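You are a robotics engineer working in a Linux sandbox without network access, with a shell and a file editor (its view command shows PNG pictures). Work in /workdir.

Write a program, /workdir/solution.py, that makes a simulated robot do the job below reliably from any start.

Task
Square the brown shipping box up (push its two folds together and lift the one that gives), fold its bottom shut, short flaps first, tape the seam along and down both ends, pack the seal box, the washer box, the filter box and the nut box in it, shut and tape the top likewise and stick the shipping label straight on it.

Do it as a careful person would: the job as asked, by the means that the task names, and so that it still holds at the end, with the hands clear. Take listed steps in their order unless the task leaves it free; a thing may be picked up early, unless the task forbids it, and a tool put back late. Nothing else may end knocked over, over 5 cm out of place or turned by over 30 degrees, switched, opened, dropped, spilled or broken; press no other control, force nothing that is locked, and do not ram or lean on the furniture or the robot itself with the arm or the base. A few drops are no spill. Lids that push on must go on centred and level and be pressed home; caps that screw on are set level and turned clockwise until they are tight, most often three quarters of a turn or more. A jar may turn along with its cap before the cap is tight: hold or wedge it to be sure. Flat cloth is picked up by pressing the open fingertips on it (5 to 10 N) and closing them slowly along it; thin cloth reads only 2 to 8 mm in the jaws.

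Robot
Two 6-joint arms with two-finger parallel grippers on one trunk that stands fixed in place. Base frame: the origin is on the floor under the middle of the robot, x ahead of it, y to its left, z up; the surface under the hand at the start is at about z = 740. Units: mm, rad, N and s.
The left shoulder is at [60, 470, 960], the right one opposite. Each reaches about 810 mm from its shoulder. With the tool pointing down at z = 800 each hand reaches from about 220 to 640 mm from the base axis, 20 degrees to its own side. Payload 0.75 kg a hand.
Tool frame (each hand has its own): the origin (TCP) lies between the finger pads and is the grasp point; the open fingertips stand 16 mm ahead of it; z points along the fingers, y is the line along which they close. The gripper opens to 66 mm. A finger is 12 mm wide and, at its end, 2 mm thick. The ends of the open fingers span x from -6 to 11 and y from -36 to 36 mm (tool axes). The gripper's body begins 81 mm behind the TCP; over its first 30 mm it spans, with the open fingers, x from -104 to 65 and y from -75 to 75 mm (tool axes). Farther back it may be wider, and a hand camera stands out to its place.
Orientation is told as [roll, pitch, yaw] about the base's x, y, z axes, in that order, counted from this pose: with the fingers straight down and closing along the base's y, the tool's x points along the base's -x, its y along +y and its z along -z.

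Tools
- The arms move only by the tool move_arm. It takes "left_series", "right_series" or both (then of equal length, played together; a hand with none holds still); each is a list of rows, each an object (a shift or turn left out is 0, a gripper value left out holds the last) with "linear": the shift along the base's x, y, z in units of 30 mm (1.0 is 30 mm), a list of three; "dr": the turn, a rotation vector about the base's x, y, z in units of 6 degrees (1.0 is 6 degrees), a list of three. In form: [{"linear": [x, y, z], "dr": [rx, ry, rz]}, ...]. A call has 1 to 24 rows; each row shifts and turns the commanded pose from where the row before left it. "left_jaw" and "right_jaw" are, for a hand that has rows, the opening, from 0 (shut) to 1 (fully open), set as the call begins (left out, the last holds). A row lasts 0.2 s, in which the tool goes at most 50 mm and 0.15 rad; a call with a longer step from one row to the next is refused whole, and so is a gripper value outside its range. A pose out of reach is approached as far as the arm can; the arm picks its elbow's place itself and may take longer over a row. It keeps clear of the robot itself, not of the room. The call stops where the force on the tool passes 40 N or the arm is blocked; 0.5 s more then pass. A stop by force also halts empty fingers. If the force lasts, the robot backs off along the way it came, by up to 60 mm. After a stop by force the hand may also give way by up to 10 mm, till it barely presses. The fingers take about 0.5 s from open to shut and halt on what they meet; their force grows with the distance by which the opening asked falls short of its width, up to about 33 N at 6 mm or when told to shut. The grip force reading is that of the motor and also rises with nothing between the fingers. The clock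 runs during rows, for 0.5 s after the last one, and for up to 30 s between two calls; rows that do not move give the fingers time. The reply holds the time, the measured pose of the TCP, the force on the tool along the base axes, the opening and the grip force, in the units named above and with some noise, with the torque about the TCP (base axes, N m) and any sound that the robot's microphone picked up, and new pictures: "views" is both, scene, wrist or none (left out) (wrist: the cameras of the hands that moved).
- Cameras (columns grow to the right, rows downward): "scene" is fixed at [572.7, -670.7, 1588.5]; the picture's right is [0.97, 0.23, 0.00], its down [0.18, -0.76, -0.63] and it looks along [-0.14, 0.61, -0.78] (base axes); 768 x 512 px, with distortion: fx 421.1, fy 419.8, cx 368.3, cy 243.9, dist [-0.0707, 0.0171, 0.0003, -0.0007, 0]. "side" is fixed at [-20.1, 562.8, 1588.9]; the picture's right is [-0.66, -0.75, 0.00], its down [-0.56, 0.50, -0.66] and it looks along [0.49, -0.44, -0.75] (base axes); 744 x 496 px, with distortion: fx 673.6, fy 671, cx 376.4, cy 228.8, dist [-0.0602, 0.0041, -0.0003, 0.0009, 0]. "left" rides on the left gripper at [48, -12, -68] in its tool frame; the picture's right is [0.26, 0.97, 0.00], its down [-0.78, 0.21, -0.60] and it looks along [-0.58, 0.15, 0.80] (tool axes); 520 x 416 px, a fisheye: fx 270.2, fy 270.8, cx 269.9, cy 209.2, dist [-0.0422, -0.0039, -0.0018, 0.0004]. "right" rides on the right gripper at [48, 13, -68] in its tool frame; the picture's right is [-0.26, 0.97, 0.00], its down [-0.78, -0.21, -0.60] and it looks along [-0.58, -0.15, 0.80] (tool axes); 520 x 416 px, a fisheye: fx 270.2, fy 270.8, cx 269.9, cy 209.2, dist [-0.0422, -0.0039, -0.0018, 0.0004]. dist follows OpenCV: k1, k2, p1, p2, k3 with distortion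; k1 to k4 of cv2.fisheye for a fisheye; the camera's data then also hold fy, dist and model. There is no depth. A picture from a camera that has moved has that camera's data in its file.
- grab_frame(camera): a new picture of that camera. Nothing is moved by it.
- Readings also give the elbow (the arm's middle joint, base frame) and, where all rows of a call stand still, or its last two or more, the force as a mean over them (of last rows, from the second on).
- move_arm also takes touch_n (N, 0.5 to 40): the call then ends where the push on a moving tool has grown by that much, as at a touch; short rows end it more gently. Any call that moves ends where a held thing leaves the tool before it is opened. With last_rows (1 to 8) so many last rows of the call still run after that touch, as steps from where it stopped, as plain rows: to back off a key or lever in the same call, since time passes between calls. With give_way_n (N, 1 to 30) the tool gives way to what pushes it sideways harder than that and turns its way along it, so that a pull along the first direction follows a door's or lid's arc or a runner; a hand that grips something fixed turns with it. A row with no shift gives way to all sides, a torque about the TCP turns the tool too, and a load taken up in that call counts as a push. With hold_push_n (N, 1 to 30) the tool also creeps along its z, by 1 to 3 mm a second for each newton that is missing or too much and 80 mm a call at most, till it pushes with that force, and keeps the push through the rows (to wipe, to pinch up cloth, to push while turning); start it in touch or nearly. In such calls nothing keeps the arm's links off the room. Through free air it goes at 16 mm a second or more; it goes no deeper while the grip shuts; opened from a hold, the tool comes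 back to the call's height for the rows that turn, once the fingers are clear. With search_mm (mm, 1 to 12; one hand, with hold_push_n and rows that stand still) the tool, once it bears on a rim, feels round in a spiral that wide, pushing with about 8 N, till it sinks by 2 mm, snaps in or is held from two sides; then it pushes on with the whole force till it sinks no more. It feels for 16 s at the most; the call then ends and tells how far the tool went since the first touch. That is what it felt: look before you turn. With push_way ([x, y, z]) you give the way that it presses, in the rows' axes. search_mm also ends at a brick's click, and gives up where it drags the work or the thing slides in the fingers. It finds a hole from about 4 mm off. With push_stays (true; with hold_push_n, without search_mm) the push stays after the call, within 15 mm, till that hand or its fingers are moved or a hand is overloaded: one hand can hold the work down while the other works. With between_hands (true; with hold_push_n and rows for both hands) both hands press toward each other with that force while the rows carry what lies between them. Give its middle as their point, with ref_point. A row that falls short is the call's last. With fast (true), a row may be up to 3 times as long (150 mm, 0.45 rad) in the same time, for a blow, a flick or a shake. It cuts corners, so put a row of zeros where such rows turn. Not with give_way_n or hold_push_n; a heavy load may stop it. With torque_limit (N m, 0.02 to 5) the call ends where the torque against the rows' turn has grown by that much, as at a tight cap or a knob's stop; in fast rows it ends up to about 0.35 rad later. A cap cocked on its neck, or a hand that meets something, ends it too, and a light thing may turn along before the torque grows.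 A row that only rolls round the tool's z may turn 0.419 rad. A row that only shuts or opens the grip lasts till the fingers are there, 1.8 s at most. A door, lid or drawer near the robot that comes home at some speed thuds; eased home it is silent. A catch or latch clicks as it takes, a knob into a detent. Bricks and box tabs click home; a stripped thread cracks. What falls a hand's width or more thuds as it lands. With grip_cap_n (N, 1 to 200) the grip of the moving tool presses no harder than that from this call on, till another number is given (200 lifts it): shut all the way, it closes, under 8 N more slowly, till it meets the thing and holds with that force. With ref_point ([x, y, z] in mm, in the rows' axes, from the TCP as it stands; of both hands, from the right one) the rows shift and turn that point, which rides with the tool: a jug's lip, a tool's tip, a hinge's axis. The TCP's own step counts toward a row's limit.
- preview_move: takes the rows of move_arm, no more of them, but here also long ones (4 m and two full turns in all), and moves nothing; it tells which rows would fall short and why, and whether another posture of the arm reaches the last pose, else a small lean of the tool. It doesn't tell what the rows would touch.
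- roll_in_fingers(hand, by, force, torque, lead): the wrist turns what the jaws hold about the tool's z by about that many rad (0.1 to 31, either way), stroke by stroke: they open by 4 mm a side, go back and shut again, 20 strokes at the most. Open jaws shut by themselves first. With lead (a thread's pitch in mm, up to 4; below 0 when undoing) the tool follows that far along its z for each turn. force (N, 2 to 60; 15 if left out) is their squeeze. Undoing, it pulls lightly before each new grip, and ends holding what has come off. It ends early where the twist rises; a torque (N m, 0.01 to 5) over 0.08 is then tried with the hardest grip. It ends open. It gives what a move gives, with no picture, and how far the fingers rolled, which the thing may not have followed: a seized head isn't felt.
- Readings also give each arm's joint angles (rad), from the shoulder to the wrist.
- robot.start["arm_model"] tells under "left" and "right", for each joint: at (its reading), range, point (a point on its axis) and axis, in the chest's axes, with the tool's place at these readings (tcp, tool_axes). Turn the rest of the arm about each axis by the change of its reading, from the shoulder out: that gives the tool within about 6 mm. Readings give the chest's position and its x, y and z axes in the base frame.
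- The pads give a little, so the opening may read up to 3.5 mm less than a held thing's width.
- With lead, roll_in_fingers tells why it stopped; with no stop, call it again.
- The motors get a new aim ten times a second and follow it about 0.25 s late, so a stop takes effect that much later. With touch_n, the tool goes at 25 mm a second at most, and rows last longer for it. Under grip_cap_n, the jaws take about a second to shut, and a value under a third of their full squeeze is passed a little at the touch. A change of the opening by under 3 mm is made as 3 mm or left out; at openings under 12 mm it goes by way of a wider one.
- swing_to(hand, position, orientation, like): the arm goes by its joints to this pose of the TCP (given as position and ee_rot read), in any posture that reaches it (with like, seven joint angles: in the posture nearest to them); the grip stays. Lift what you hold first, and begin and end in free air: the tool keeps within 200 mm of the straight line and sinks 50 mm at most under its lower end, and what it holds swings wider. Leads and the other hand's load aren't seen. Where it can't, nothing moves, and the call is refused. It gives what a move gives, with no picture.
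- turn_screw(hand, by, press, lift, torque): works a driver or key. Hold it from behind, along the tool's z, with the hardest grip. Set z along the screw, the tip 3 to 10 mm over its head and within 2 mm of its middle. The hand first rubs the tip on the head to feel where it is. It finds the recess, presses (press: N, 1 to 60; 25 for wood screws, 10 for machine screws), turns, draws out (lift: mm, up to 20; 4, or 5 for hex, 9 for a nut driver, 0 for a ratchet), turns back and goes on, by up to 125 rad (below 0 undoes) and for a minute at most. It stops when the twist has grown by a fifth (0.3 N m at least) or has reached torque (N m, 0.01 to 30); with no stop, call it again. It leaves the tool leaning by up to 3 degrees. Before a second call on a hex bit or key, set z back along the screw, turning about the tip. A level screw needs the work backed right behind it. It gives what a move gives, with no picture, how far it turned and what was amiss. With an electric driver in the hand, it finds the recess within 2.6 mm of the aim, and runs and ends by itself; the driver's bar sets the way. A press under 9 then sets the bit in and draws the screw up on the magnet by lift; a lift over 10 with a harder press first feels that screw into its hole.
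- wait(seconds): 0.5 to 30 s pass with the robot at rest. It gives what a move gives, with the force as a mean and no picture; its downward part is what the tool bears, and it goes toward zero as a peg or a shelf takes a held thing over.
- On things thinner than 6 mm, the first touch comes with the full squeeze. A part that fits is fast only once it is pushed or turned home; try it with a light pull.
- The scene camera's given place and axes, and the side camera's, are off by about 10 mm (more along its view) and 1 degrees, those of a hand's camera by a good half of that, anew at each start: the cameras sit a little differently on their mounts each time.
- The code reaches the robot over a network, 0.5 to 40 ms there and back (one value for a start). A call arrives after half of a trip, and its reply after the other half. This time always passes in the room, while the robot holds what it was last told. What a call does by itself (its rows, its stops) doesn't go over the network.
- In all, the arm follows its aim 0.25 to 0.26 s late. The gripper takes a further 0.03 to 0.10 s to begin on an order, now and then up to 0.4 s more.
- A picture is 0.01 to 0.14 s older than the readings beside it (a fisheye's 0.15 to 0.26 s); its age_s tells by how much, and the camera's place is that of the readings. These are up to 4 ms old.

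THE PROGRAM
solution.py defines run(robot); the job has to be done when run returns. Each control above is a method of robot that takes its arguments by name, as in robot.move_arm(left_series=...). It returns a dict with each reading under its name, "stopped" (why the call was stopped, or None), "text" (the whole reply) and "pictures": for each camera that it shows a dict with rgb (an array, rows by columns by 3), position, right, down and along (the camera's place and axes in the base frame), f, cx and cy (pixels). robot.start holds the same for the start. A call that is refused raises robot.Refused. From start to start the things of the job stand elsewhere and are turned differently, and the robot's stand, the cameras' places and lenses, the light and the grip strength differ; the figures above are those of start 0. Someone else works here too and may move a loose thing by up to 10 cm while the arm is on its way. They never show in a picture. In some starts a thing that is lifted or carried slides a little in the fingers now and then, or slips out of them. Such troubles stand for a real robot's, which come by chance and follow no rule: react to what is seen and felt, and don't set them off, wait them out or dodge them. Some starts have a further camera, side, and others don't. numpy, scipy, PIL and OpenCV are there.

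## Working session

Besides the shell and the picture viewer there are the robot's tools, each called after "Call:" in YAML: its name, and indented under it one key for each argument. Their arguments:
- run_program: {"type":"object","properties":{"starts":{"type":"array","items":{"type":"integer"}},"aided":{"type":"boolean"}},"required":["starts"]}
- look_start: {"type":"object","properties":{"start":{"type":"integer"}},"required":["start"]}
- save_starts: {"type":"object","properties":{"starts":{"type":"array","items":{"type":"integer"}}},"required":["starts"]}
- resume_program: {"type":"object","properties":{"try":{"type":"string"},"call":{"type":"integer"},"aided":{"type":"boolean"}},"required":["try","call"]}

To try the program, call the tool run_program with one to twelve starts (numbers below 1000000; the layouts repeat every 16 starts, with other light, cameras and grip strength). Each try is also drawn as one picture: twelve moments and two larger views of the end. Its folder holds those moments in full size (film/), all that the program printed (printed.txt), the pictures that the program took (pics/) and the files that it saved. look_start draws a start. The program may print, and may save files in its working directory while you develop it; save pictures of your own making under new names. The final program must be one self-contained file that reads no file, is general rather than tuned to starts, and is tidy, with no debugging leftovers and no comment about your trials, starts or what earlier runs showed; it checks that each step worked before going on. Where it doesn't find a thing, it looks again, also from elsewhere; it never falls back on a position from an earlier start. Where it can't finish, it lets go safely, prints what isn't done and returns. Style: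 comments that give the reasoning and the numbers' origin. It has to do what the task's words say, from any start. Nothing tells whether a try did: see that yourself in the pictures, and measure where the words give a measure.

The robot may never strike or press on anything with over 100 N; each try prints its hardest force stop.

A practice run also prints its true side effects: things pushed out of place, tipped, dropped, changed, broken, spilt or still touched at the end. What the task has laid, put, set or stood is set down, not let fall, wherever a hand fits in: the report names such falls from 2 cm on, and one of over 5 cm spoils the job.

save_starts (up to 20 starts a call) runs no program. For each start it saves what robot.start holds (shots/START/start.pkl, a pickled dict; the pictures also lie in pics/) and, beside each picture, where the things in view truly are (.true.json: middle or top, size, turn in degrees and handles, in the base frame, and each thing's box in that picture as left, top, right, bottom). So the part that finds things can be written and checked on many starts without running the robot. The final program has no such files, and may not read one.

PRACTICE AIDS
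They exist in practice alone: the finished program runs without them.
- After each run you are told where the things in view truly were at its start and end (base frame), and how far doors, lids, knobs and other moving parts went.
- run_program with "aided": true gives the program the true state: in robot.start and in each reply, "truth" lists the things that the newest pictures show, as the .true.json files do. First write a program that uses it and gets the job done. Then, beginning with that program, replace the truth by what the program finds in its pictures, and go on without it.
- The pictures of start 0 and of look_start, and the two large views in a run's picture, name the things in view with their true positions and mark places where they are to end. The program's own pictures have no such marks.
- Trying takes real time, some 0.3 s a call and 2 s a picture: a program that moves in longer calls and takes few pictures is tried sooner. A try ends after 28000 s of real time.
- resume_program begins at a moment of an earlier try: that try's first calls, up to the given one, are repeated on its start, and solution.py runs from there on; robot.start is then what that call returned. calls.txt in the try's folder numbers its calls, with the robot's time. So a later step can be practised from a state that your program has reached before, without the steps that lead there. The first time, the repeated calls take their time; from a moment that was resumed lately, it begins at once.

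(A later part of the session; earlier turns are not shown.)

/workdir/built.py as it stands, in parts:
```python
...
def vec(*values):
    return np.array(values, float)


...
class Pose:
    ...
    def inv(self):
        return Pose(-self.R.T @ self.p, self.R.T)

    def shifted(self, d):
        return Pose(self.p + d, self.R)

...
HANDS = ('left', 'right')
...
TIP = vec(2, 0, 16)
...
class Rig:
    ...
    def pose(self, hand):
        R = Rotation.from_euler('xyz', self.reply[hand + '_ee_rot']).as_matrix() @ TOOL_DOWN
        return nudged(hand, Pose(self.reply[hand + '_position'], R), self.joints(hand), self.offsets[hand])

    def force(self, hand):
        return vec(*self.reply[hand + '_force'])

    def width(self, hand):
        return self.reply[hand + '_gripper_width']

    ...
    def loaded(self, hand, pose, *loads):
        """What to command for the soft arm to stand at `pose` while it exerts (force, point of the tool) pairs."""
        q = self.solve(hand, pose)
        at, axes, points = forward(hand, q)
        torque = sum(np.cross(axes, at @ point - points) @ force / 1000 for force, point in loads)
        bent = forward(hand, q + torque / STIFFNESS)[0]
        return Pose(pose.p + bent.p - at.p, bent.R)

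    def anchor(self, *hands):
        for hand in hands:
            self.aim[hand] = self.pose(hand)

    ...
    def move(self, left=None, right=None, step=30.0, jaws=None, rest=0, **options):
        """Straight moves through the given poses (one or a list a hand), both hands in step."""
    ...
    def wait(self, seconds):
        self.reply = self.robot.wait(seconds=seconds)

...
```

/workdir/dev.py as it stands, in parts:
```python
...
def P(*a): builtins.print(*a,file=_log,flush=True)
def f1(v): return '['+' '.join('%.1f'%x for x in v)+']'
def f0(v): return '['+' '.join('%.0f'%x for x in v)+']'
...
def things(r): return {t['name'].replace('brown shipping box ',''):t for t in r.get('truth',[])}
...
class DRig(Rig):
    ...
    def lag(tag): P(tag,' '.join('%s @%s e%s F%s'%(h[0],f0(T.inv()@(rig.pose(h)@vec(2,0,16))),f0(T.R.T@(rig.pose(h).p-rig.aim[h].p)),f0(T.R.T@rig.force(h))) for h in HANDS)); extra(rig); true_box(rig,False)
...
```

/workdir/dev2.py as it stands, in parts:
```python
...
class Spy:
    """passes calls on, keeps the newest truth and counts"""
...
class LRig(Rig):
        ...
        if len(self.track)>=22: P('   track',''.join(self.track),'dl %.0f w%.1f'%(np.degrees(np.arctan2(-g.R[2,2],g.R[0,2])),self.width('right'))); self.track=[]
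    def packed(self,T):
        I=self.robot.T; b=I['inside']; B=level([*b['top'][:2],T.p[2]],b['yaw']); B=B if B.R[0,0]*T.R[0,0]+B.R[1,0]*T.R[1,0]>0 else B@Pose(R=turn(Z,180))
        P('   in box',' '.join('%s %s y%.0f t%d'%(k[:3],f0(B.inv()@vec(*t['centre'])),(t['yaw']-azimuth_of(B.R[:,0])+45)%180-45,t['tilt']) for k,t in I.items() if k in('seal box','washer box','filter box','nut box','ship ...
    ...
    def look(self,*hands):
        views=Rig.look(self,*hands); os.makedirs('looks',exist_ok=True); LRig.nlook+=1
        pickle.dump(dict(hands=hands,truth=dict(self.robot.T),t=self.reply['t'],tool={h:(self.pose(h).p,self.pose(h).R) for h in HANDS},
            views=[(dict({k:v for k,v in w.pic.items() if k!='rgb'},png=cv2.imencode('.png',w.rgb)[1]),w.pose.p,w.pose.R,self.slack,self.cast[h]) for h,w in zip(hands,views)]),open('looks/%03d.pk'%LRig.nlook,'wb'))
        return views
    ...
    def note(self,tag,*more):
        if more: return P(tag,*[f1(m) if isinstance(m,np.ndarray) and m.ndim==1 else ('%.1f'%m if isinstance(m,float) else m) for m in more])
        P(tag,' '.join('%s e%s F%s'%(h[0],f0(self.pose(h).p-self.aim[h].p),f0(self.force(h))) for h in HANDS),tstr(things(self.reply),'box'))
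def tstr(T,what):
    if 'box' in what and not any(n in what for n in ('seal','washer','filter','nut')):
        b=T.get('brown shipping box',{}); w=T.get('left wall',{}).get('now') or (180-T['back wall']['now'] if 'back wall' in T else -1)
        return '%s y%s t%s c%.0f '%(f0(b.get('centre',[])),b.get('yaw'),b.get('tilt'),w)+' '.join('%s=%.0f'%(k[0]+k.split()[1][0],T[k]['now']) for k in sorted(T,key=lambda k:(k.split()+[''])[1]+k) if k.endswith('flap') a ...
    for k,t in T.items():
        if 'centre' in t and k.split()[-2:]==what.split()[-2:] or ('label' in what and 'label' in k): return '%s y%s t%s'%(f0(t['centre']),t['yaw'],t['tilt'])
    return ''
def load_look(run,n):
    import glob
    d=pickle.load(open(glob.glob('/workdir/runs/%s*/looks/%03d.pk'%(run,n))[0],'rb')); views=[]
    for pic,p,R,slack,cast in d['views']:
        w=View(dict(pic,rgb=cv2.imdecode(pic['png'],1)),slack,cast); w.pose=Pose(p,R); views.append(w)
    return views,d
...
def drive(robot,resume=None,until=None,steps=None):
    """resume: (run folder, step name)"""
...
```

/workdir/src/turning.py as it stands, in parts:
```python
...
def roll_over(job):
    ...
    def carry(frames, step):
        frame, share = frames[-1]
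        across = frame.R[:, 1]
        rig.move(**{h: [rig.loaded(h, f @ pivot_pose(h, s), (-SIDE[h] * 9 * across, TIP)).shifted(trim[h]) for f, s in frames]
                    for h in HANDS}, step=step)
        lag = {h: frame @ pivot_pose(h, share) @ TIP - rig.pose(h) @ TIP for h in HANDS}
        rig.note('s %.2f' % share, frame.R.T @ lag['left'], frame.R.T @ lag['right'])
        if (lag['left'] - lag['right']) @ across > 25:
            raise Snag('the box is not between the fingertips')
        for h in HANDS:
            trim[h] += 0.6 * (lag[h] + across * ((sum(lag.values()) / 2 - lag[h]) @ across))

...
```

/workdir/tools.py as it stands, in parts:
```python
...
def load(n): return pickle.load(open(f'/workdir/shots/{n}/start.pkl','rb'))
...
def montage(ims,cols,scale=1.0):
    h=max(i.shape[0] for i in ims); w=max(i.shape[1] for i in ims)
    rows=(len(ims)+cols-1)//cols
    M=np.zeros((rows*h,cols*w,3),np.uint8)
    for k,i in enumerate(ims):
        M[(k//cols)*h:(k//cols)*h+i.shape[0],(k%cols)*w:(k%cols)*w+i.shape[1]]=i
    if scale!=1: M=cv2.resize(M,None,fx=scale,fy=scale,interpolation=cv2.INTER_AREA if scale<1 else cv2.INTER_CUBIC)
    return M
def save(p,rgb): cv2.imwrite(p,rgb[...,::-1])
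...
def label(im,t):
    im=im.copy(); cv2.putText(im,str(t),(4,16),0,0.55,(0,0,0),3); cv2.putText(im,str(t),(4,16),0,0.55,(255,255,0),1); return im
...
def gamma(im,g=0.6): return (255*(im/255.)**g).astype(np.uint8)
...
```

View /workdir/tmp/v.png

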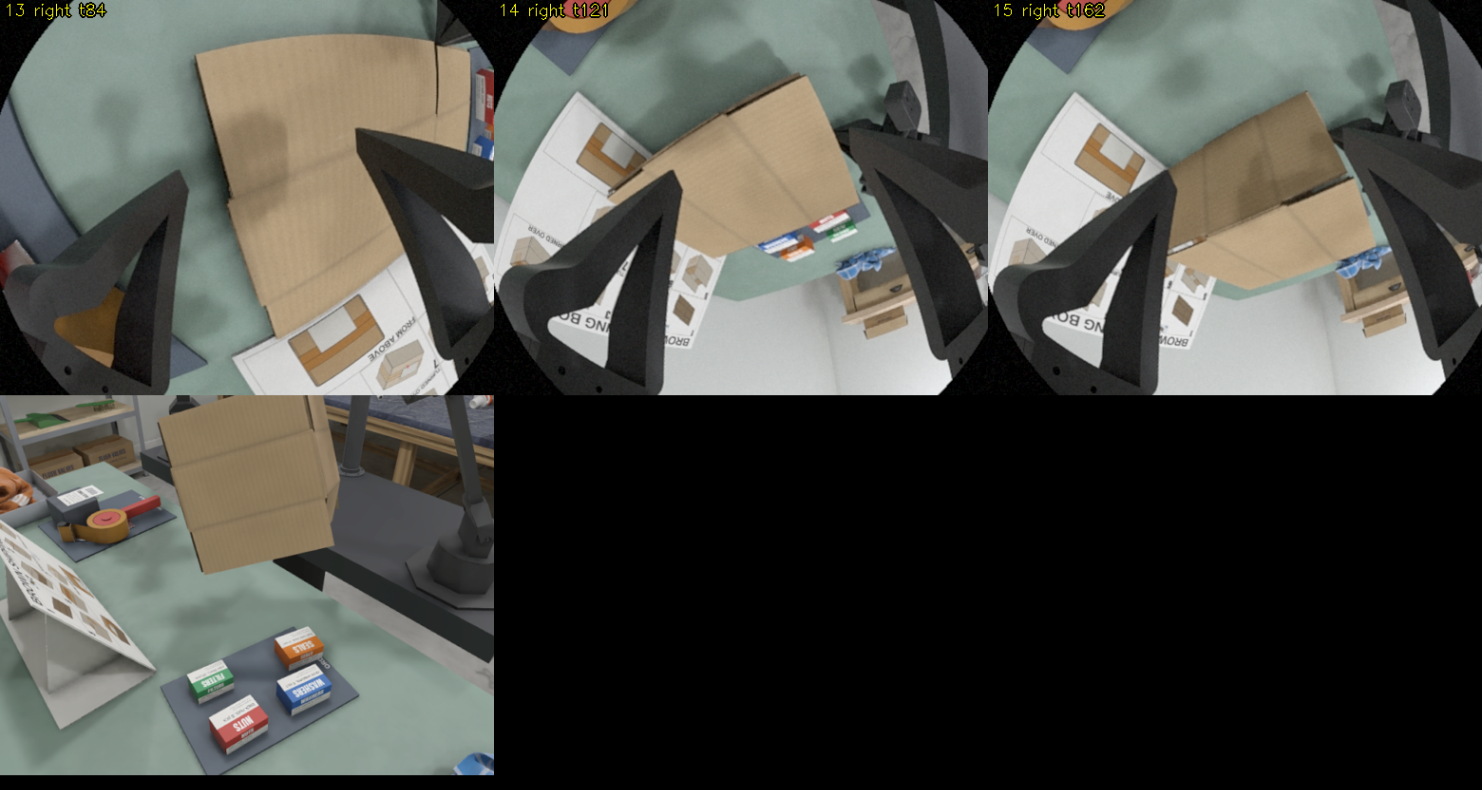

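```bash
cd /workdir; sed -i "s|glob.glob('/workdir/runs/%s\*/looks/%03d.pk'%(run,n))|glob.glob('/workdir/runs/%s/looks/%03d.pk'%(run if '_' in run else run+'*',n))|" dev2.py; ./py - <<'E'
from dev2 import *
from tools import *
import glob
ims=[]
for n in (14,15):
    v,d=load_look('074_start1',n)
    for h,w in zip(d['hands'],v): ims.append(label(gamma(w.rgb,0.6),'%d %s t%.0f'%(n,h,d['t'])))
save('tmp/v.png',montage(ims,2,1.0))
E
```

```text
(no output)
```

View /workdir/tmp/v.png

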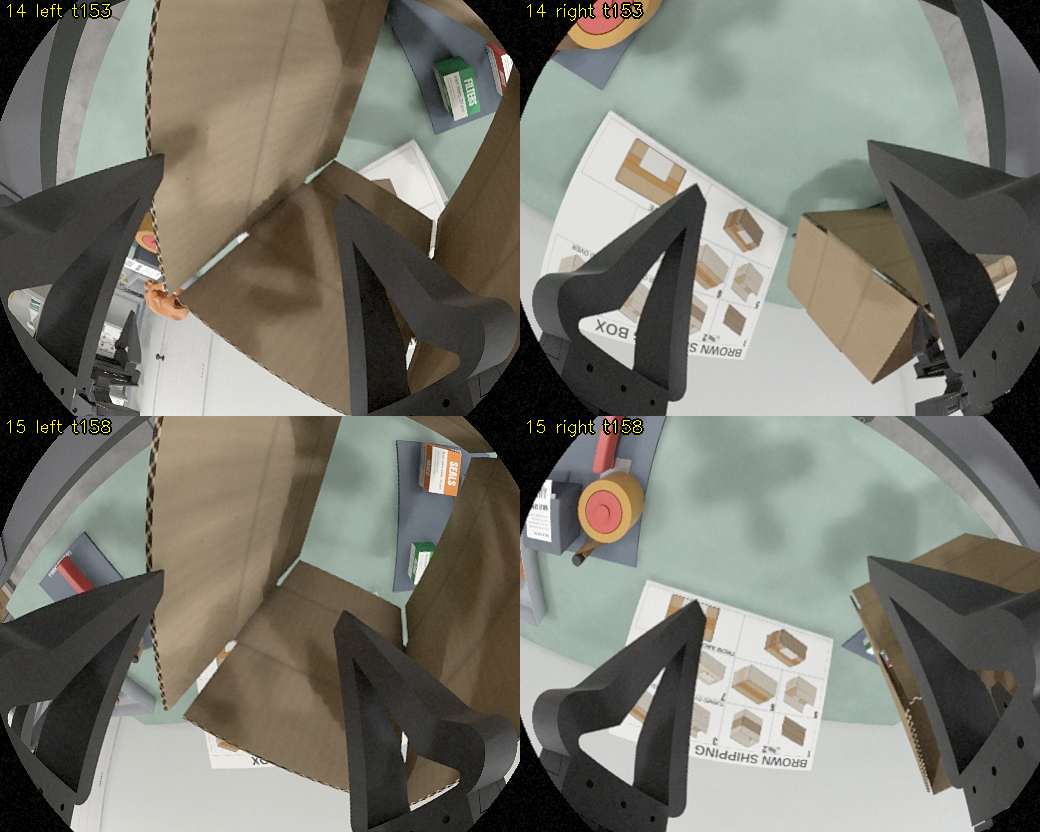

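```bash
cd /workdir; cat > solution.py <<'E'
import sys
sys.path.insert(0,'/workdir')
from dev2 import *
import main
def run(robot):
    spy=Spy(robot); rig=LRig(spy); S=pickle.load(open('/workdir/runs/074_start1/ck_square_box.pk','rb')); rig.__dict__.update(S['rig']); rig.wait(0.5); rig.anchor(*HANDS)
    p0=rig.pose('left')
    def s(tag):
        rig.look('left'); P(tag,f1(rig.pose('left')@vec(3,-2,16)),f0(rig.force('left')),'w%.1f'%rig.width('left'),tstr(spy.now,'box'),spy.now.get('front bottom flap',{}).get('centre'))
    s('clamp')
    rig.aim['left']=rig.loaded('left',p0,(-9*Z,TIP)).shifted(-3*Z-2.5*Z)
    rig.move(left=p0.shifted(3*Z),step=5); s('up3')
    rig.move(left=p0.shifted(8*Z),step=5); s('up8')
    rig.move(left=p0.shifted(vec(-10,0,12)),step=5); s('b10')
    rig.move(left=p0.shifted(vec(-25,0,23)),step=5); s('b25')
E
```

```text
(no output)
```

Call:
resume_program:
  try: "074_start1"
  call: 90
  aided: true

```text
start 1: the program ran to its end; ended at 156 s after 15 calls; force stops 0; side effects: ct carton front bottom is still touched; picture: runs/075_start1/film.png
truly, at the start (base frame, mm): brown shipping box middle [388.0, 7.0, 742.0], turned -77.0 degrees; seal box middle [445.0, 306.0, 764.0], turned -10.0 degrees; brown shipping box inside top [344.0, -4.0, 818.0], turned -77.0 degrees; washer box middle [465.0, 404.0, 766.0], turned -15.0 degrees; filter box middle [572.0, 279.0, 763.0], turned -13.0 degrees; nut box middle [593.0, 377.0, 765.0], turned -9.0 degrees; shipping label middle [464.0, -464.0, 821.0], turned -89.0 degrees; order board middle [514.0, 342.0, 743.0], turned -102.0 degrees; brown shipping box front bottom flap middle [301.0, -14.0, 742.0], turned to 0.0 degrees (shut 90.0, open 0.0); brown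 shipping box back bottom flap middle [336.0, -160.0, 751.0], turned to 0.0 degrees (shut 90.0, open 0.0); brown shipping box left bottom flap middle [297.0, 21.0, 748.0], turned to 0.0 degrees (shut 90.0, open 0.0); brown shipping box back wall middle [422.0, -139.0, 751.0], turned to 178.0 degrees (shut 90.0, open 0.0); brown shipping box left wall middle [380.0, 41.0, 748.0], turned to 2.0 degrees (shut 90.0, open 0.0); brown shipping box left top flap middle [462.0, 60.0, 748.0], turned to 0.0 degrees (shut 90.0, open 0.0); brown shipping box front top flap middle [474.0, 27.0, 742.0], turned to 0.0 degrees (shut 90.0, open 0.0); brown shipping box back top flap middle [509.0, -119.0, 751.0], turned to 0.0 degrees (shut 90.0, open 0.0)
truly, at the end (base frame, mm): brown shipping box middle [459.0, 80.0, 748.0], turned -87.0 degrees; seal box middle [445.0, 306.0, 764.0], turned -10.0 degrees; brown shipping box inside top [419.0, 77.0, 827.0], turned -87.0 degrees; washer box middle [465.0, 404.0, 766.0], turned -15.0 degrees; filter box middle [572.0, 279.0, 763.0], turned -13.0 degrees; nut box middle [593.0, 377.0, 765.0], turned -9.0 degrees; shipping label middle [464.0, -464.0, 821.0], turned -89.0 degrees; brown shipping box front bottom flap middle [371.0, 75.0, 753.0], turned to 1.1 degrees (shut 90.0, open 0.0); brown shipping box right bottom flap middle [386.0, -42.0, 828.0], turned to 1.0 degrees (shut 90.0, open 0.0); brown shipping box back bottom flap middle [380.0, 63.0, 905.0], turned to 0.3 degrees (shut 90.0, open 0.0); brown shipping box left bottom flap middle [372.0, 181.0, 830.0], turned to -0.0 degrees (shut 90.0, open 0.0); brown shipping box right wall middle [470.0, -38.0, 823.0], turned to 85.6 degrees (shut 90.0, open 0.0); brown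 shipping box back wall middle [468.0, 68.0, 901.0], turned to 94.4 degrees (shut 90.0, open 0.0); brown shipping box left wall middle [457.0, 186.0, 825.0], turned to 85.6 degrees (shut 90.0, open 0.0); brown shipping box front top flap middle [548.0, 85.0, 744.0], turned to 1.3 degrees (shut 90.0, open 0.0); brown shipping box right top flap middle [555.0, -33.0, 818.0], turned to -0.0 degrees (shut 90.0, open 0.0)
truly, parts that move: brown shipping box front bottom flap turns from 90 (shut) to 0 (open) degrees: 0 at the start, -0.6 to 1.1 on the way, 1.1 at the end; brown shipping box back bottom flap turns from 90 (shut) to 0 (open) degrees: 0 at the start, 0 to 0.4 on the way, 0.3 at the end; brown shipping box left bottom flap turns from 90 (shut) to 0 (open) degrees: 0 at the start, 0 to 0.3 on the way, -0 at the end; brown shipping box back wall turns from 90 (shut) to 0 (open) degrees: 178 at the start, 45 to 178 on the way, 94.4 at the end; brown shipping box left wall turns from 90 (shut) to 0 (open) degrees: 2 at the start, 2 to 135 on the way, 85.6 at the end; brown shipping box left top flap turns from 90 (shut) to 0 (open) degrees: 0 at the start, 0 to 0 on the way, 0 at the end; brown shipping box front top flap turns from 90 (shut) to 0 (open) degrees: 0 at the start, 0 to 1.3 on the way, 1.3 at the end; brown shipping box back top flap turns from 90 (shut) to 0 (open) degrees: 0 at the start, -1.1 to 0 on the way, -1 at the end
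```

```bash
cd /workdir; cat runs/075_start1/log.txt; ./py - <<'E'
from dev2 import *
from tools import *
ims=[]
for n in (1,2,3,5):
    v,d=load_look('075_start1',n); ims.append(label(cv2.resize(gamma(v[0].rgb,0.55)[110:230,190:330],None,fx=3.3,fy=3.3,interpolation=cv2.INTER_CUBIC),'%d'%n))
v,d=load_look('074_start1',14); ims.append(label(cv2.resize(gamma(v[0].rgb,0.55)[110:230,90:230],None,fx=3.3,fy=3.3,interpolation=cv2.INTER_CUBIC),'open'))
save('tmp/v.png',montage(ims,3,1.0))
E
```

```text
clamp [370.2 47.5 742.4] [-0 2 18] w0.0 [486 75 742] y-87.0 t0 c93  [397.0, 70.0, 742.0]
up3 [369.2 48.1 742.6] [1 -2 -2] w0.0 [485 75 742] y-87.0 t0 c93  [396.0, 71.0, 742.0]
up8 [367.0 50.6 742.9] [3 -7 -5] w0.0 [483 78 742] y-87.0 t0 c91  [394.0, 73.0, 742.0]
b10 [358.2 51.6 744.7] [3 -6 -7] w0.0 [474 80 742] y-87.0 t0 c88  [385.0, 74.0, 743.0]
b25 [343.7 51.8 756.2] [4 -6 -6] w0.0 [459 80 748] y-87.0 t3 c86  [371.0, 75.0, 753.0]
```

View /workdir/tmp/v.png

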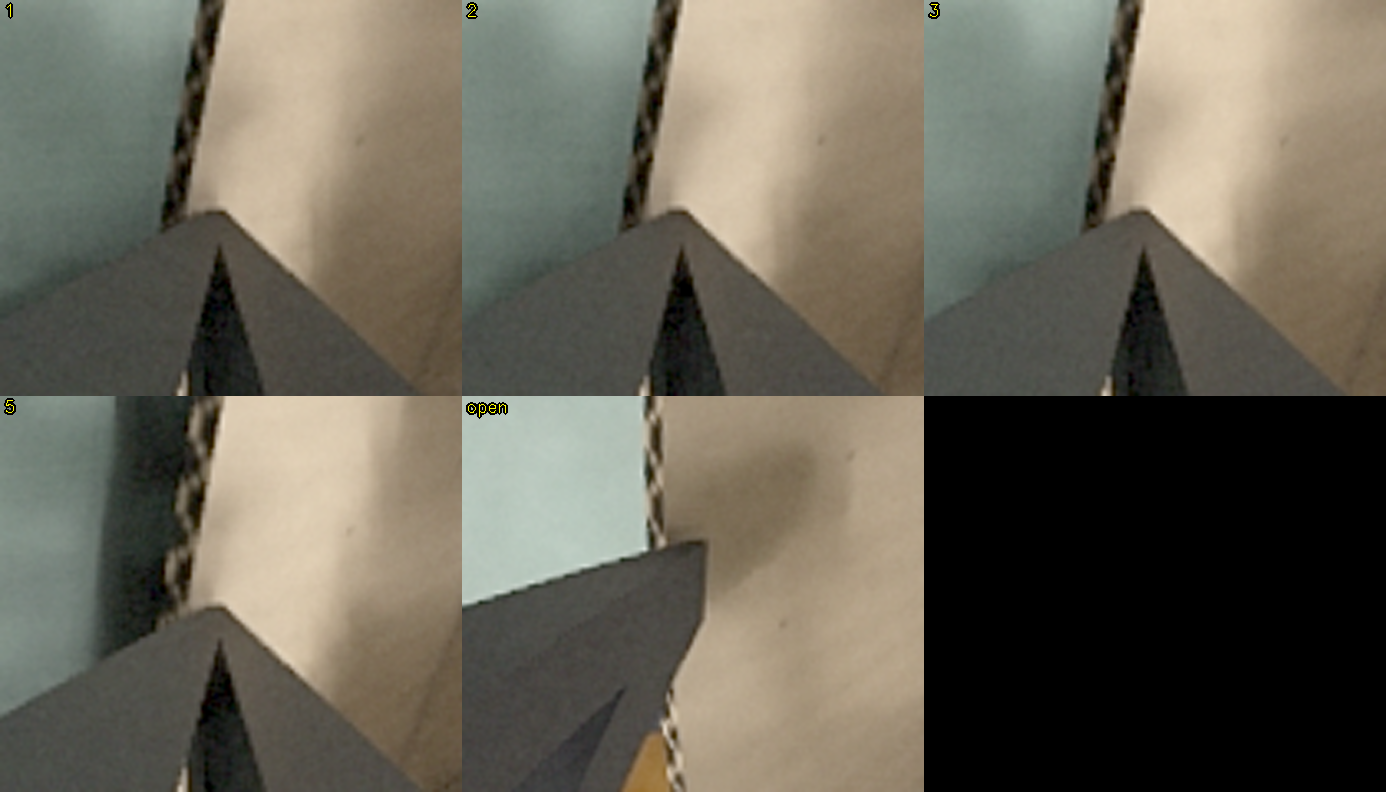

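```bash
cd /workdir; ./ck 074_start15; ./brief 074_start15; python3 - <<'E'
def sub(f,a,b):
    s=open(f).read(); assert s.count(a)>=1,(f,a); open(f,'w').write(s.replace(a,b))
sub('src/turning.py',"rig.note('s %.2f' % share, frame.R.T @ lag['left'], frame.R.T @ lag['right'])","rig.note('s %.2f' % share, frame.R.T @ lag['left'], frame.R.T @ lag['right'], rig.rolled(frame))")
sub('dev2.py',"    def packed(self,T):","""    def rolled(self,F):
        I=things(self.reply); b=I.get('brown shipping box')
        k=[k for k in ('front top flap','back top flap') if k in I]
        if not b or not k: return '?'
        w=I.get('back wall') if k[0][0]=='b' else b
        if not w: return '?'
        d=F.R.T@(vec(*I[k[0]]['centre'])-w['centre']); c=F.inv()@vec(*b['centre'])
        if os.environ.get('FILM'): self.robot.grab_frame(camera='scene')
        return 'roll %.0f ctr %s F %s %s'%(np.degrees(np.arctan2(d[0],-d[2])),f0(c),f0(F.R.T@self.force('left')),f0(F.R.T@self.force('right')))
    def packed(self,T):""")
open('solution.py','w').write('''import sys,os
sys.path.insert(0,'/workdir')
os.environ['FILM']='1'
from dev2 import *
def run(robot):
    drive(robot,('074_start15','turn_over'),'open_wide')
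''')
E
```

```text
074_start15 survey@1 square_box@28 stand_up@100 fold1@118 tape1@206 turn_over@364
074_start15: survey@1 square_box@31 stand_up@157 fold1@183 D S N F tape1@296
      SHORT ('roll', 104) ['right hand out of reach, approached as f:row 3 (row 3: the arm is stretched; short by 11.0 mm and 0.0']
      tape #########-# ####- #####
   turn_over@550
      see#36 the box q0.33 n73 [7 -10 0 1 -0 -3 88 -2 -2 -6 5] | [364 -56 853] y58.0 t88 c88 bb=90 fb=90 lb=90 rb=90
      see#37 the box q0.62 n166 [8 -3 0 -0 -0 1 91 0 11 -18 -1] | [364 -56 853] y58.0 t88 c88 bb=90 fb=90 lb=90 rb=90
      see#38 the box q0.33 n71 [4 -3 1 0 -1 1 90 -0 42 4 3] | [364 -56 853] y58.0 t88 c88 bb=90 fb=90 lb=90 rb=90
      SHORT ('sight', 38) ['left hand out of reach, approached as fa:row 7 (row 7: joint 5 at its end (1 is at the shoulder); sho']
      see#39 the box q0.62 n161 [6 -5 0 0 -0 -1 90 -3 3 -18 -0] | [364 -56 853] y58.0 t88 c88 bb=90 fb=90 lb=90
      TROUBLE the box was not found
  
```

```bash
cd /workdir && ls && wc -l src/* && cat solution.py && cat dev2.py
```

```text
__pycache__
brief
build
built.py
ck
dev.py
dev2.py
exp1.py
exp2.py
exp3.py
exp4.py
exp5.py
last
old
pics
py
runs
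shots
show.py
show4.py
solution.py
src
stack.py
start0
states
tmp
tools.py
      0 src/__pycache__
     46 src/boxwork.py
    176 src/closing.py
    154 src/geo.py
     35 src/goods.py
      7 src/head.txt
    127 src/labelling.py
     37 src/main.py
    200 src/motion.py
    106 src/packing.py
    171 src/seeing.py
     79 src/shapes.py
    237 src/squaring.py
    210 src/taping.py
    104 src/turning.py
    261 src/vision.py
   1950 totalwc: src/__pycache__: Is a directory
```

```bash
cd /workdir && cat src/geo.py src/motion.py
```

```text
import numpy as np
import cv2
from scipy.spatial.transform import Rotation

X, Y, Z = np.eye(3)
TOOL_DOWN = np.diag([-1.0, 1.0, -1.0])


def vec(*values):
    return np.array(values, float)


def unit(v):
    v = np.asarray(v, float)
    return v / np.linalg.norm(v)


def turn(axis, degrees):
    return Rotation.from_rotvec(unit(axis) * np.radians(degrees)).as_matrix()


def rotvec(R):
    return Rotation.from_matrix(R).as_rotvec()


def from_rotvec(v):
    return Rotation.from_rotvec(v).as_matrix()


def tool_axes(z, y):
    """Tool orientation whose fingers point along z and close as nearly along y as they can."""
    z = unit(z)
    y = unit(np.asarray(y, float) - z * (np.asarray(y, float) @ z))
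    return np.column_stack([np.cross(y, z), y, z])


def heading(azimuth, dip=0.0):
    """Unit vector at an azimuth from x and a dip below the horizontal, in degrees."""
    a, d = np.radians(azimuth), np.radians(dip)
    return vec(np.cos(a) * np.cos(d), np.sin(a) * np.cos(d), -np.sin(d))


class Pose:
    def __init__(self, p=(0, 0, 0), R=None):
        self.p = np.array(p, float)
        self.R = np.eye(3) if R is None else np.array(R, float)

    def __matmul__(self, other):
        if isinstance(other, Pose):
            return Pose(self.R @ other.p + self.p, self.R @ other.R)
        return np.asarray(other, float) @ self.R.T + self.p

    def inv(self):
        return Pose(-self.R.T @ self.p, self.R.T)

    def shifted(self, d):
        return Pose(self.p + d, self.R)

    def turned(self, R, about):
        return Pose(about + R @ (self.p - about), R @ self.R)

    def towards(self, other, s):
        return Pose(self.p + s * (other.p - self.p), from_rotvec(s * rotvec(other.R @ self.R.T)) @ self.R)


class Camera:
    def __init__(self, pic):
        self.rgb = pic.get('rgb')
        R = np.column_stack([pic['right'], pic['down'], pic['along']]).astype(float)
        self.pose = Pose(pic['position'], Rotation.from_matrix(R).as_matrix())
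        self.f = vec(pic['f'], pic.get('fy', pic['f']))
        self.c = vec(pic['cx'], pic['cy'])
        self.k = np.array(pic.get('dist', [0] * 5), float)
        self.fisheye = pic.get('model') == 'fisheye'

    def project(self, points, pose=None):
        pose = pose or self.pose
        q = (np.asarray(points, float) - pose.p) @ pose.R
        k = self.k
        if self.fisheye:
            r = np.hypot(q[..., 0], q[..., 1]) + 1e-9
            t = np.minimum(np.arctan2(r, q[..., 2]), 1.6)
            t2 = t * t
            d = q[..., :2] * (t * (1 + t2 * (k[0] + t2 * (k[1] + t2 * (k[2] + t2 * k[3])))) / r)[..., None]
        else:
            n = np.clip(q[..., :2] / np.maximum(q[..., 2:], 1e-3), -1.6, 1.6)
            x, y = n[..., 0], n[..., 1]
            r2 = x * x + y * y
            g = 1 + r2 * (k[0] + r2 * (k[1] + r2 * k[4]))
            d = np.stack([x * g + 2 * k[2] * x * y + k[3] * (r2 + 2 * x * x),
                          y * g + k[2] * (r2 + 2 * y * y) + 2 * k[3] * x * y], -1)
        return d * self.f + self.c

    def rays(self, pixels, pose=None):
        px = np.asarray(pixels, float).reshape(-1, 1, 2)
        K = np.array([[self.f[0], 0, self.c[0]], [0, self.f[1], self.c[1]], [0, 0, 1]])
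        n = (cv2.fisheye.undistortPoints(px, K, self.k[:4]) if self.fisheye
             else cv2.undistortPoints(px, K, self.k)).reshape(-1, 2)
        d = np.column_stack([n, np.ones(len(n))]) @ (pose or self.pose).R.T
        return d / np.linalg.norm(d, axis=1, keepdims=True)

    def on_level(self, pixels, z):
        d = self.rays(pixels)
        return self.pose.p + d * ((z - self.pose.p[2]) / d[:, 2])[:, None]

    def resample(self, points):
        uv = self.project(points).astype(np.float32)
        return cv2.remap(self.rgb, uv[..., 0], uv[..., 1], cv2.INTER_LINEAR)


UPPER_ARM, ELBOW_KINK, FOREARM, HAND = 305.94, np.arctan2(60, 300), 300.0, 199.7
SHOULDER = {'left': vec(60, 470, 960), 'right': vec(60, -470, 960)}
SIDE = {'left': 1.0, 'right': -1.0}


def joints_for(hand, pose, bent=1):
    """The six joint angles of a pose (elbow up, wrist bent down for 1, up for -1), and the reach to spare."""
    w = pose.p - HAND * pose.R[:, 2] - SHOULDER[hand]
    az = np.arctan2(w[1], w[0])
    r, d = np.hypot(w[0], w[1]), np.linalg.norm(w)
    bend = np.arccos(np.clip((d * d - UPPER_ARM ** 2 - FOREARM ** 2) / (2 * UPPER_ARM * FOREARM), -1, 1))
    upper = np.arctan2(r, w[2]) - np.arctan2(FOREARM * np.sin(bend), UPPER_ARM + FOREARM * np.cos(bend))
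    M = (from_rotvec(Z * az) @ from_rotvec(Y * (upper + bend))).T @ pose.R
    s = -SIDE[hand]
    q = vec(s * az, upper - ELBOW_KINK, bend + ELBOW_KINK, s * np.arctan2(bent * M[1, 2], bent * M[0, 2]),
            bent * np.arccos(np.clip(M[2, 2], -1, 1)), s * np.arctan2(bent * M[2, 1], -bent * M[2, 0]))
    return q, UPPER_ARM + FOREARM - d


def wrap(a):
    return (a + np.pi) % (2 * np.pi) - np.pi


def forward(hand, q):
    """Tool pose of six joint angles, with the joints' axes and a point on each."""
    s = -SIDE[hand]
    R1 = from_rotvec(Z * s * q[0])
    elbow = SHOULDER[hand] + R1 @ from_rotvec(Y * (q[1] + ELBOW_KINK)) @ (Z * UPPER_ARM)
    R3 = R1 @ from_rotvec(Y * (q[1] + q[2]))
    wrist = elbow + R3[:, 2] * FOREARM
    R4 = R3 @ from_rotvec(Z * s * q[3])
    R = R4 @ from_rotvec(Y * q[4]) @ from_rotvec(Z * s * q[5])
    axes = np.array([Z * s, R1[:, 1], R1[:, 1], R3[:, 2] * s, R4[:, 1], R[:, 2] * s])
    points = np.array([SHOULDER[hand], SHOULDER[hand], elbow, wrist, wrist, wrist])
    return Pose(wrist + HAND * R[:, 2], R), axes, points


def jacobian(hand, q):
    """Columns: the TCP's shift (m) and turn (rad) for each joint."""
    pose, axes, points = forward(hand, q)
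    return np.vstack([np.cross(axes, pose.p - points).T / 1000, axes.T])


JOINT_LOW, JOINT_HIGH = vec(-3.05, -1.815, 0.035, -3.05, -1.83, -3.05), vec(3.05, 1.222, 3.107, 3.05, 2.2, 3.05)
from contextlib import suppress
from shapes import *

HANDS = ('left', 'right')
# How far each joint trails its command through friction (rad).
PLAY = vec(0.004, 0.010, 0.010, 0.003, 0.004, 0.003)
# The joints' stiffness (N m/rad), from how far each gives under a known load.
STIFFNESS = vec(80, 175, 220, 35, 150, 10)
TIP = vec(2, 0, 16)
# Where each hand's camera is meant to sit, from the robot's description.
MOUNT = {hand: Pose([47.6, -12.5 * s, -68.5], Rotation.from_matrix(np.column_stack(
    [[0.255 * s, 0.967, 0], [-0.776, 0.205 * s, -0.596], [-0.577, 0.151 * s, 0.803]])).as_matrix())
    for hand, s in SIDE.items()}


def capped(v, limit):
    return v * min(1.0, limit / (np.linalg.norm(v) + 1e-9))


def tip_pose(point, R, local=(3, 0, 16)):
    return Pose(np.asarray(point, float) - R @ vec(*local), R)


def nudged(hand, pose, q, change):
    """The pose after a small change of the joint angles q."""
    shift = jacobian(hand, q) @ change
    return Pose(pose.p + 1000 * shift[:3], from_rotvec(shift[3:]) @ pose.R)


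class Snag(Exception):
    """A move that was stopped by a force or a lost grip, or that did not have its effect."""


class Rig:
    def __init__(self, robot):
        self.robot = robot
        self.reply = robot.start
        self.offsets = {h: np.zeros(6) for h in HANDS}
        self.mount = dict(MOUNT)
        self.slack = (10.0, 3.0)
        self.cast = {h: np.zeros(2) for h in HANDS}
        self.aim = {h: self.pose(h) for h in HANDS}
        self.lead = {h: np.zeros(6) for h in HANDS}
        self.views = []

    def pose(self, hand):
        R = Rotation.from_euler('xyz', self.reply[hand + '_ee_rot']).as_matrix() @ TOOL_DOWN
        return nudged(hand, Pose(self.reply[hand + '_position'], R), self.joints(hand), self.offsets[hand])

    def force(self, hand):
        return vec(*self.reply[hand + '_force'])

    def width(self, hand):
        return self.reply[hand + '_gripper_width']

    def joints(self, hand):
        return np.delete(self.reply[hand + '_joint angles'], 2)

    def solve(self, hand, pose):
        return joints_for(hand, pose, np.sign(self.joints(hand)[4]))[0]

    def loaded(self, hand, pose, *loads):
        """What to command for the soft arm to stand at `pose` while it exerts (force, point of the tool) pairs."""
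        q = self.solve(hand, pose)
        at, axes, points = forward(hand, q)
        torque = sum(np.cross(axes, at @ point - points) @ force / 1000 for force, point in loads)
        bent = forward(hand, q + torque / STIFFNESS)[0]
        return Pose(pose.p + bent.p - at.p, bent.R)

    def anchor(self, *hands):
        for hand in hands:
            self.aim[hand] = self.pose(hand)

    def _rows(self, hand, path):
        def command(pose, q, lead):
            return nudged(hand, pose, q, PLAY * lead - self.offsets[hand])

        q, lead = self.solve(hand, self.aim[hand]), self.lead[hand]
        at, rows = command(self.aim[hand], q, lead), []
        for pose in path:
            q_next = self.solve(hand, pose)
            lead, q = np.clip(lead + wrap(q_next - q) / 0.003, -1, 1), q_next
            to = command(pose, q, lead)
            step, spin = to.p - at.p, rotvec(to.R @ at.R.T)
            step *= min(1, 49.5 / (np.linalg.norm(step) + 1e-9))
            spin *= min(1, 0.149 / (np.linalg.norm(spin) + 1e-9))
            rows.append({'linear': (step / 30).tolist(), 'dr': (np.degrees(spin) / 6).tolist()})
            at = Pose(at.p + step, from_rotvec(spin) @ at.R)
        self.aim[hand], self.lead[hand] = path[-1], lead
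        return rows

    def play(self, paths, jaws=None, **options):
        """Runs lists of poses, one a row, in calls of 24 rows at most."""
        count = max(len(p) for p in paths.values())
        paths = {h: list(p) + [p[-1]] * (count - len(p)) for h, p in paths.items()}
        for first in range(0, count, 24):
            args = dict(options)
            for hand, path in paths.items():
                args[hand + '_series'] = self._rows(hand, path[first:first + 24])
                if jaws and hand in jaws:
                    args[hand + '_jaw'] = float(np.clip(jaws[hand] / 66, 0, 1))
            self.reply = self.robot.move_arm(**args)
            if self.reply['stopped']:
                self.lead.update({h: np.zeros(6) for h in paths})
                self.anchor(*paths)
                raise Snag(self.reply['stopped'])
            short = [h for h in paths if any(key.startswith(h + ' hand') and 'reach' in key for key in self.reply)]
            self.anchor(*short)

    def move(self, left=None, right=None, step=30.0, jaws=None, rest=0, **options):
        """Straight moves through the given poses (one or a list a hand), both hands in step."""
        ways = {h: ([w] if isinstance(w, Pose) else list(w)) for h, w in zip(HANDS, (left, right)) if w is not None}
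        for h in (jaws or {}):
            ways.setdefault(h, [self.aim[h]])
        paths = {h: [] for h in ways}
        at = {h: self.aim[h] for h in ways}
        for k in range(max(len(w) for w in ways.values())):
            to = {h: w[min(k, len(w) - 1)] for h, w in ways.items()}
            n = max(max(np.linalg.norm(to[h].p - at[h].p) / step,
                        np.linalg.norm(rotvec(to[h].R @ at[h].R.T)) / min(0.12, step / 150)) for h in ways)
            n = max(1, int(np.ceil(n - 1e-6)))
            for h in ways:
                paths[h] += [at[h].towards(to[h], (i + 1) / n) for i in range(n)]
            at = to
        for h in ways:
            paths[h] += [at[h]] * rest
        self.play(paths, jaws, **options)

    def travel(self, left=None, right=None, jaws=None, **options):
        """A move through free air with the joints turning evenly, which keeps the wrists from stretching straight."""
        ways = {h: ([w] if isinstance(w, Pose) else list(w)) for h, w in zip(HANDS, (left, right)) if w is not None}
        paths = {}
        for hand, way in ways.items():
            q = [self.solve(hand, pose) for pose in [self.aim[hand]] + way]
            path = []
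            for a, b in zip(q, q[1:]):
                fine = [forward(hand, a + (b - a) * s)[0] for s in np.linspace(0, 1, 9)]
                need = max(max(np.linalg.norm(v.p - u.p) / 42, np.linalg.norm(rotvec(v.R @ u.R.T)) / 0.13)
                           for u, v in zip(fine, fine[1:]))
                n = max(1, int(np.ceil(max(8 * need, np.abs(b - a).max() / 0.2))))
                path += [forward(hand, a + (b - a) * (i + 1) / n)[0] for i in range(n)]
            paths[hand] = path
        self.play(paths, jaws, **options)

    def rise(self, height, *hands):
        """Straight up, for those of the hands whose fingertips are lower."""
        low = {h: self.aim[h].shifted((height - self.aim[h].p[2]) * Z) for h in hands if self.aim[h].p[2] < height - 5}
        if low:
            with suppress(Snag):
                self.move(**low)

    def reach(self, left=None, right=None, within=2.5, **options):
        """A move through free air, made good from the readings until the hands stand where they should."""
        goals = {h: (w if isinstance(w, Pose) else w[-1]) for h, w in zip(HANDS, (left, right)) if w is not None}
        self.move(left, right, **options)
        for _ in range(3):
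            self.anchor(*goals)
            off = {h: g for h, g in goals.items() if np.linalg.norm(self.pose(h).p - g.p) > within
                   or np.linalg.norm(rotvec(self.pose(h).R @ g.R.T)) > within / 100}
            if not off:
                break
            self.move(**off, step=10)
        self.anchor(*goals)

    def wait(self, seconds):
        self.reply = self.robot.wait(seconds=seconds)

    def look(self, *hands):
        """Pictures from the hands' cameras, once the arms have come to rest."""
        self.wait(0.5)
        views = [View(self.robot.grab_frame(camera=h)['pictures'][h], self.slack, self.cast[h]) for h in hands]
        for hand, view in zip(hands, views):
            view.pose = self.pose(hand) @ self.mount[hand]
        self.views = views
        return views

    def compliance(self, hand, pose, point=TIP):
        """How far (mm) a point of the tool gives for each newton on it."""
        at, axes, points = forward(hand, self.solve(hand, pose))
        J = np.cross(axes, at @ point - points).T
        return J @ (J / STIFFNESS).T / 1000

    def push(self, paths, forces, limit=18.0, gain=0.6, step=8.0, every=2):
        """Leads the fingertips along paths against a load. The expected forces are fed forward, and what the
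        tips still lag behind is turned into more force, up to `limit` newtons."""
        trim = {h: np.zeros(3) for h in paths}
        count = len(next(iter(paths.values())))
        for first in range(0, count, every):
            ways = {}
            for h in paths:
                ways[h] = []
                for pose, force in list(zip(paths[h], forces[h]))[first:first + every]:
                    ways[h].append(self.loaded(h, pose, (capped(force + trim[h], limit), TIP)))
            self.move(**ways, step=step)
            for h in paths:
                k = min(first + every, count) - 1
                lag = paths[h][k] @ TIP - self.pose(h) @ TIP
                # Joint friction takes up about 3 mm, which is no sign of a missing force.
                more = np.linalg.solve(self.compliance(h, paths[h][k]) + np.eye(3), lag)
                trim[h] = capped(forces[h][k] + trim[h] + gain * more, limit) - forces[h][k]
```

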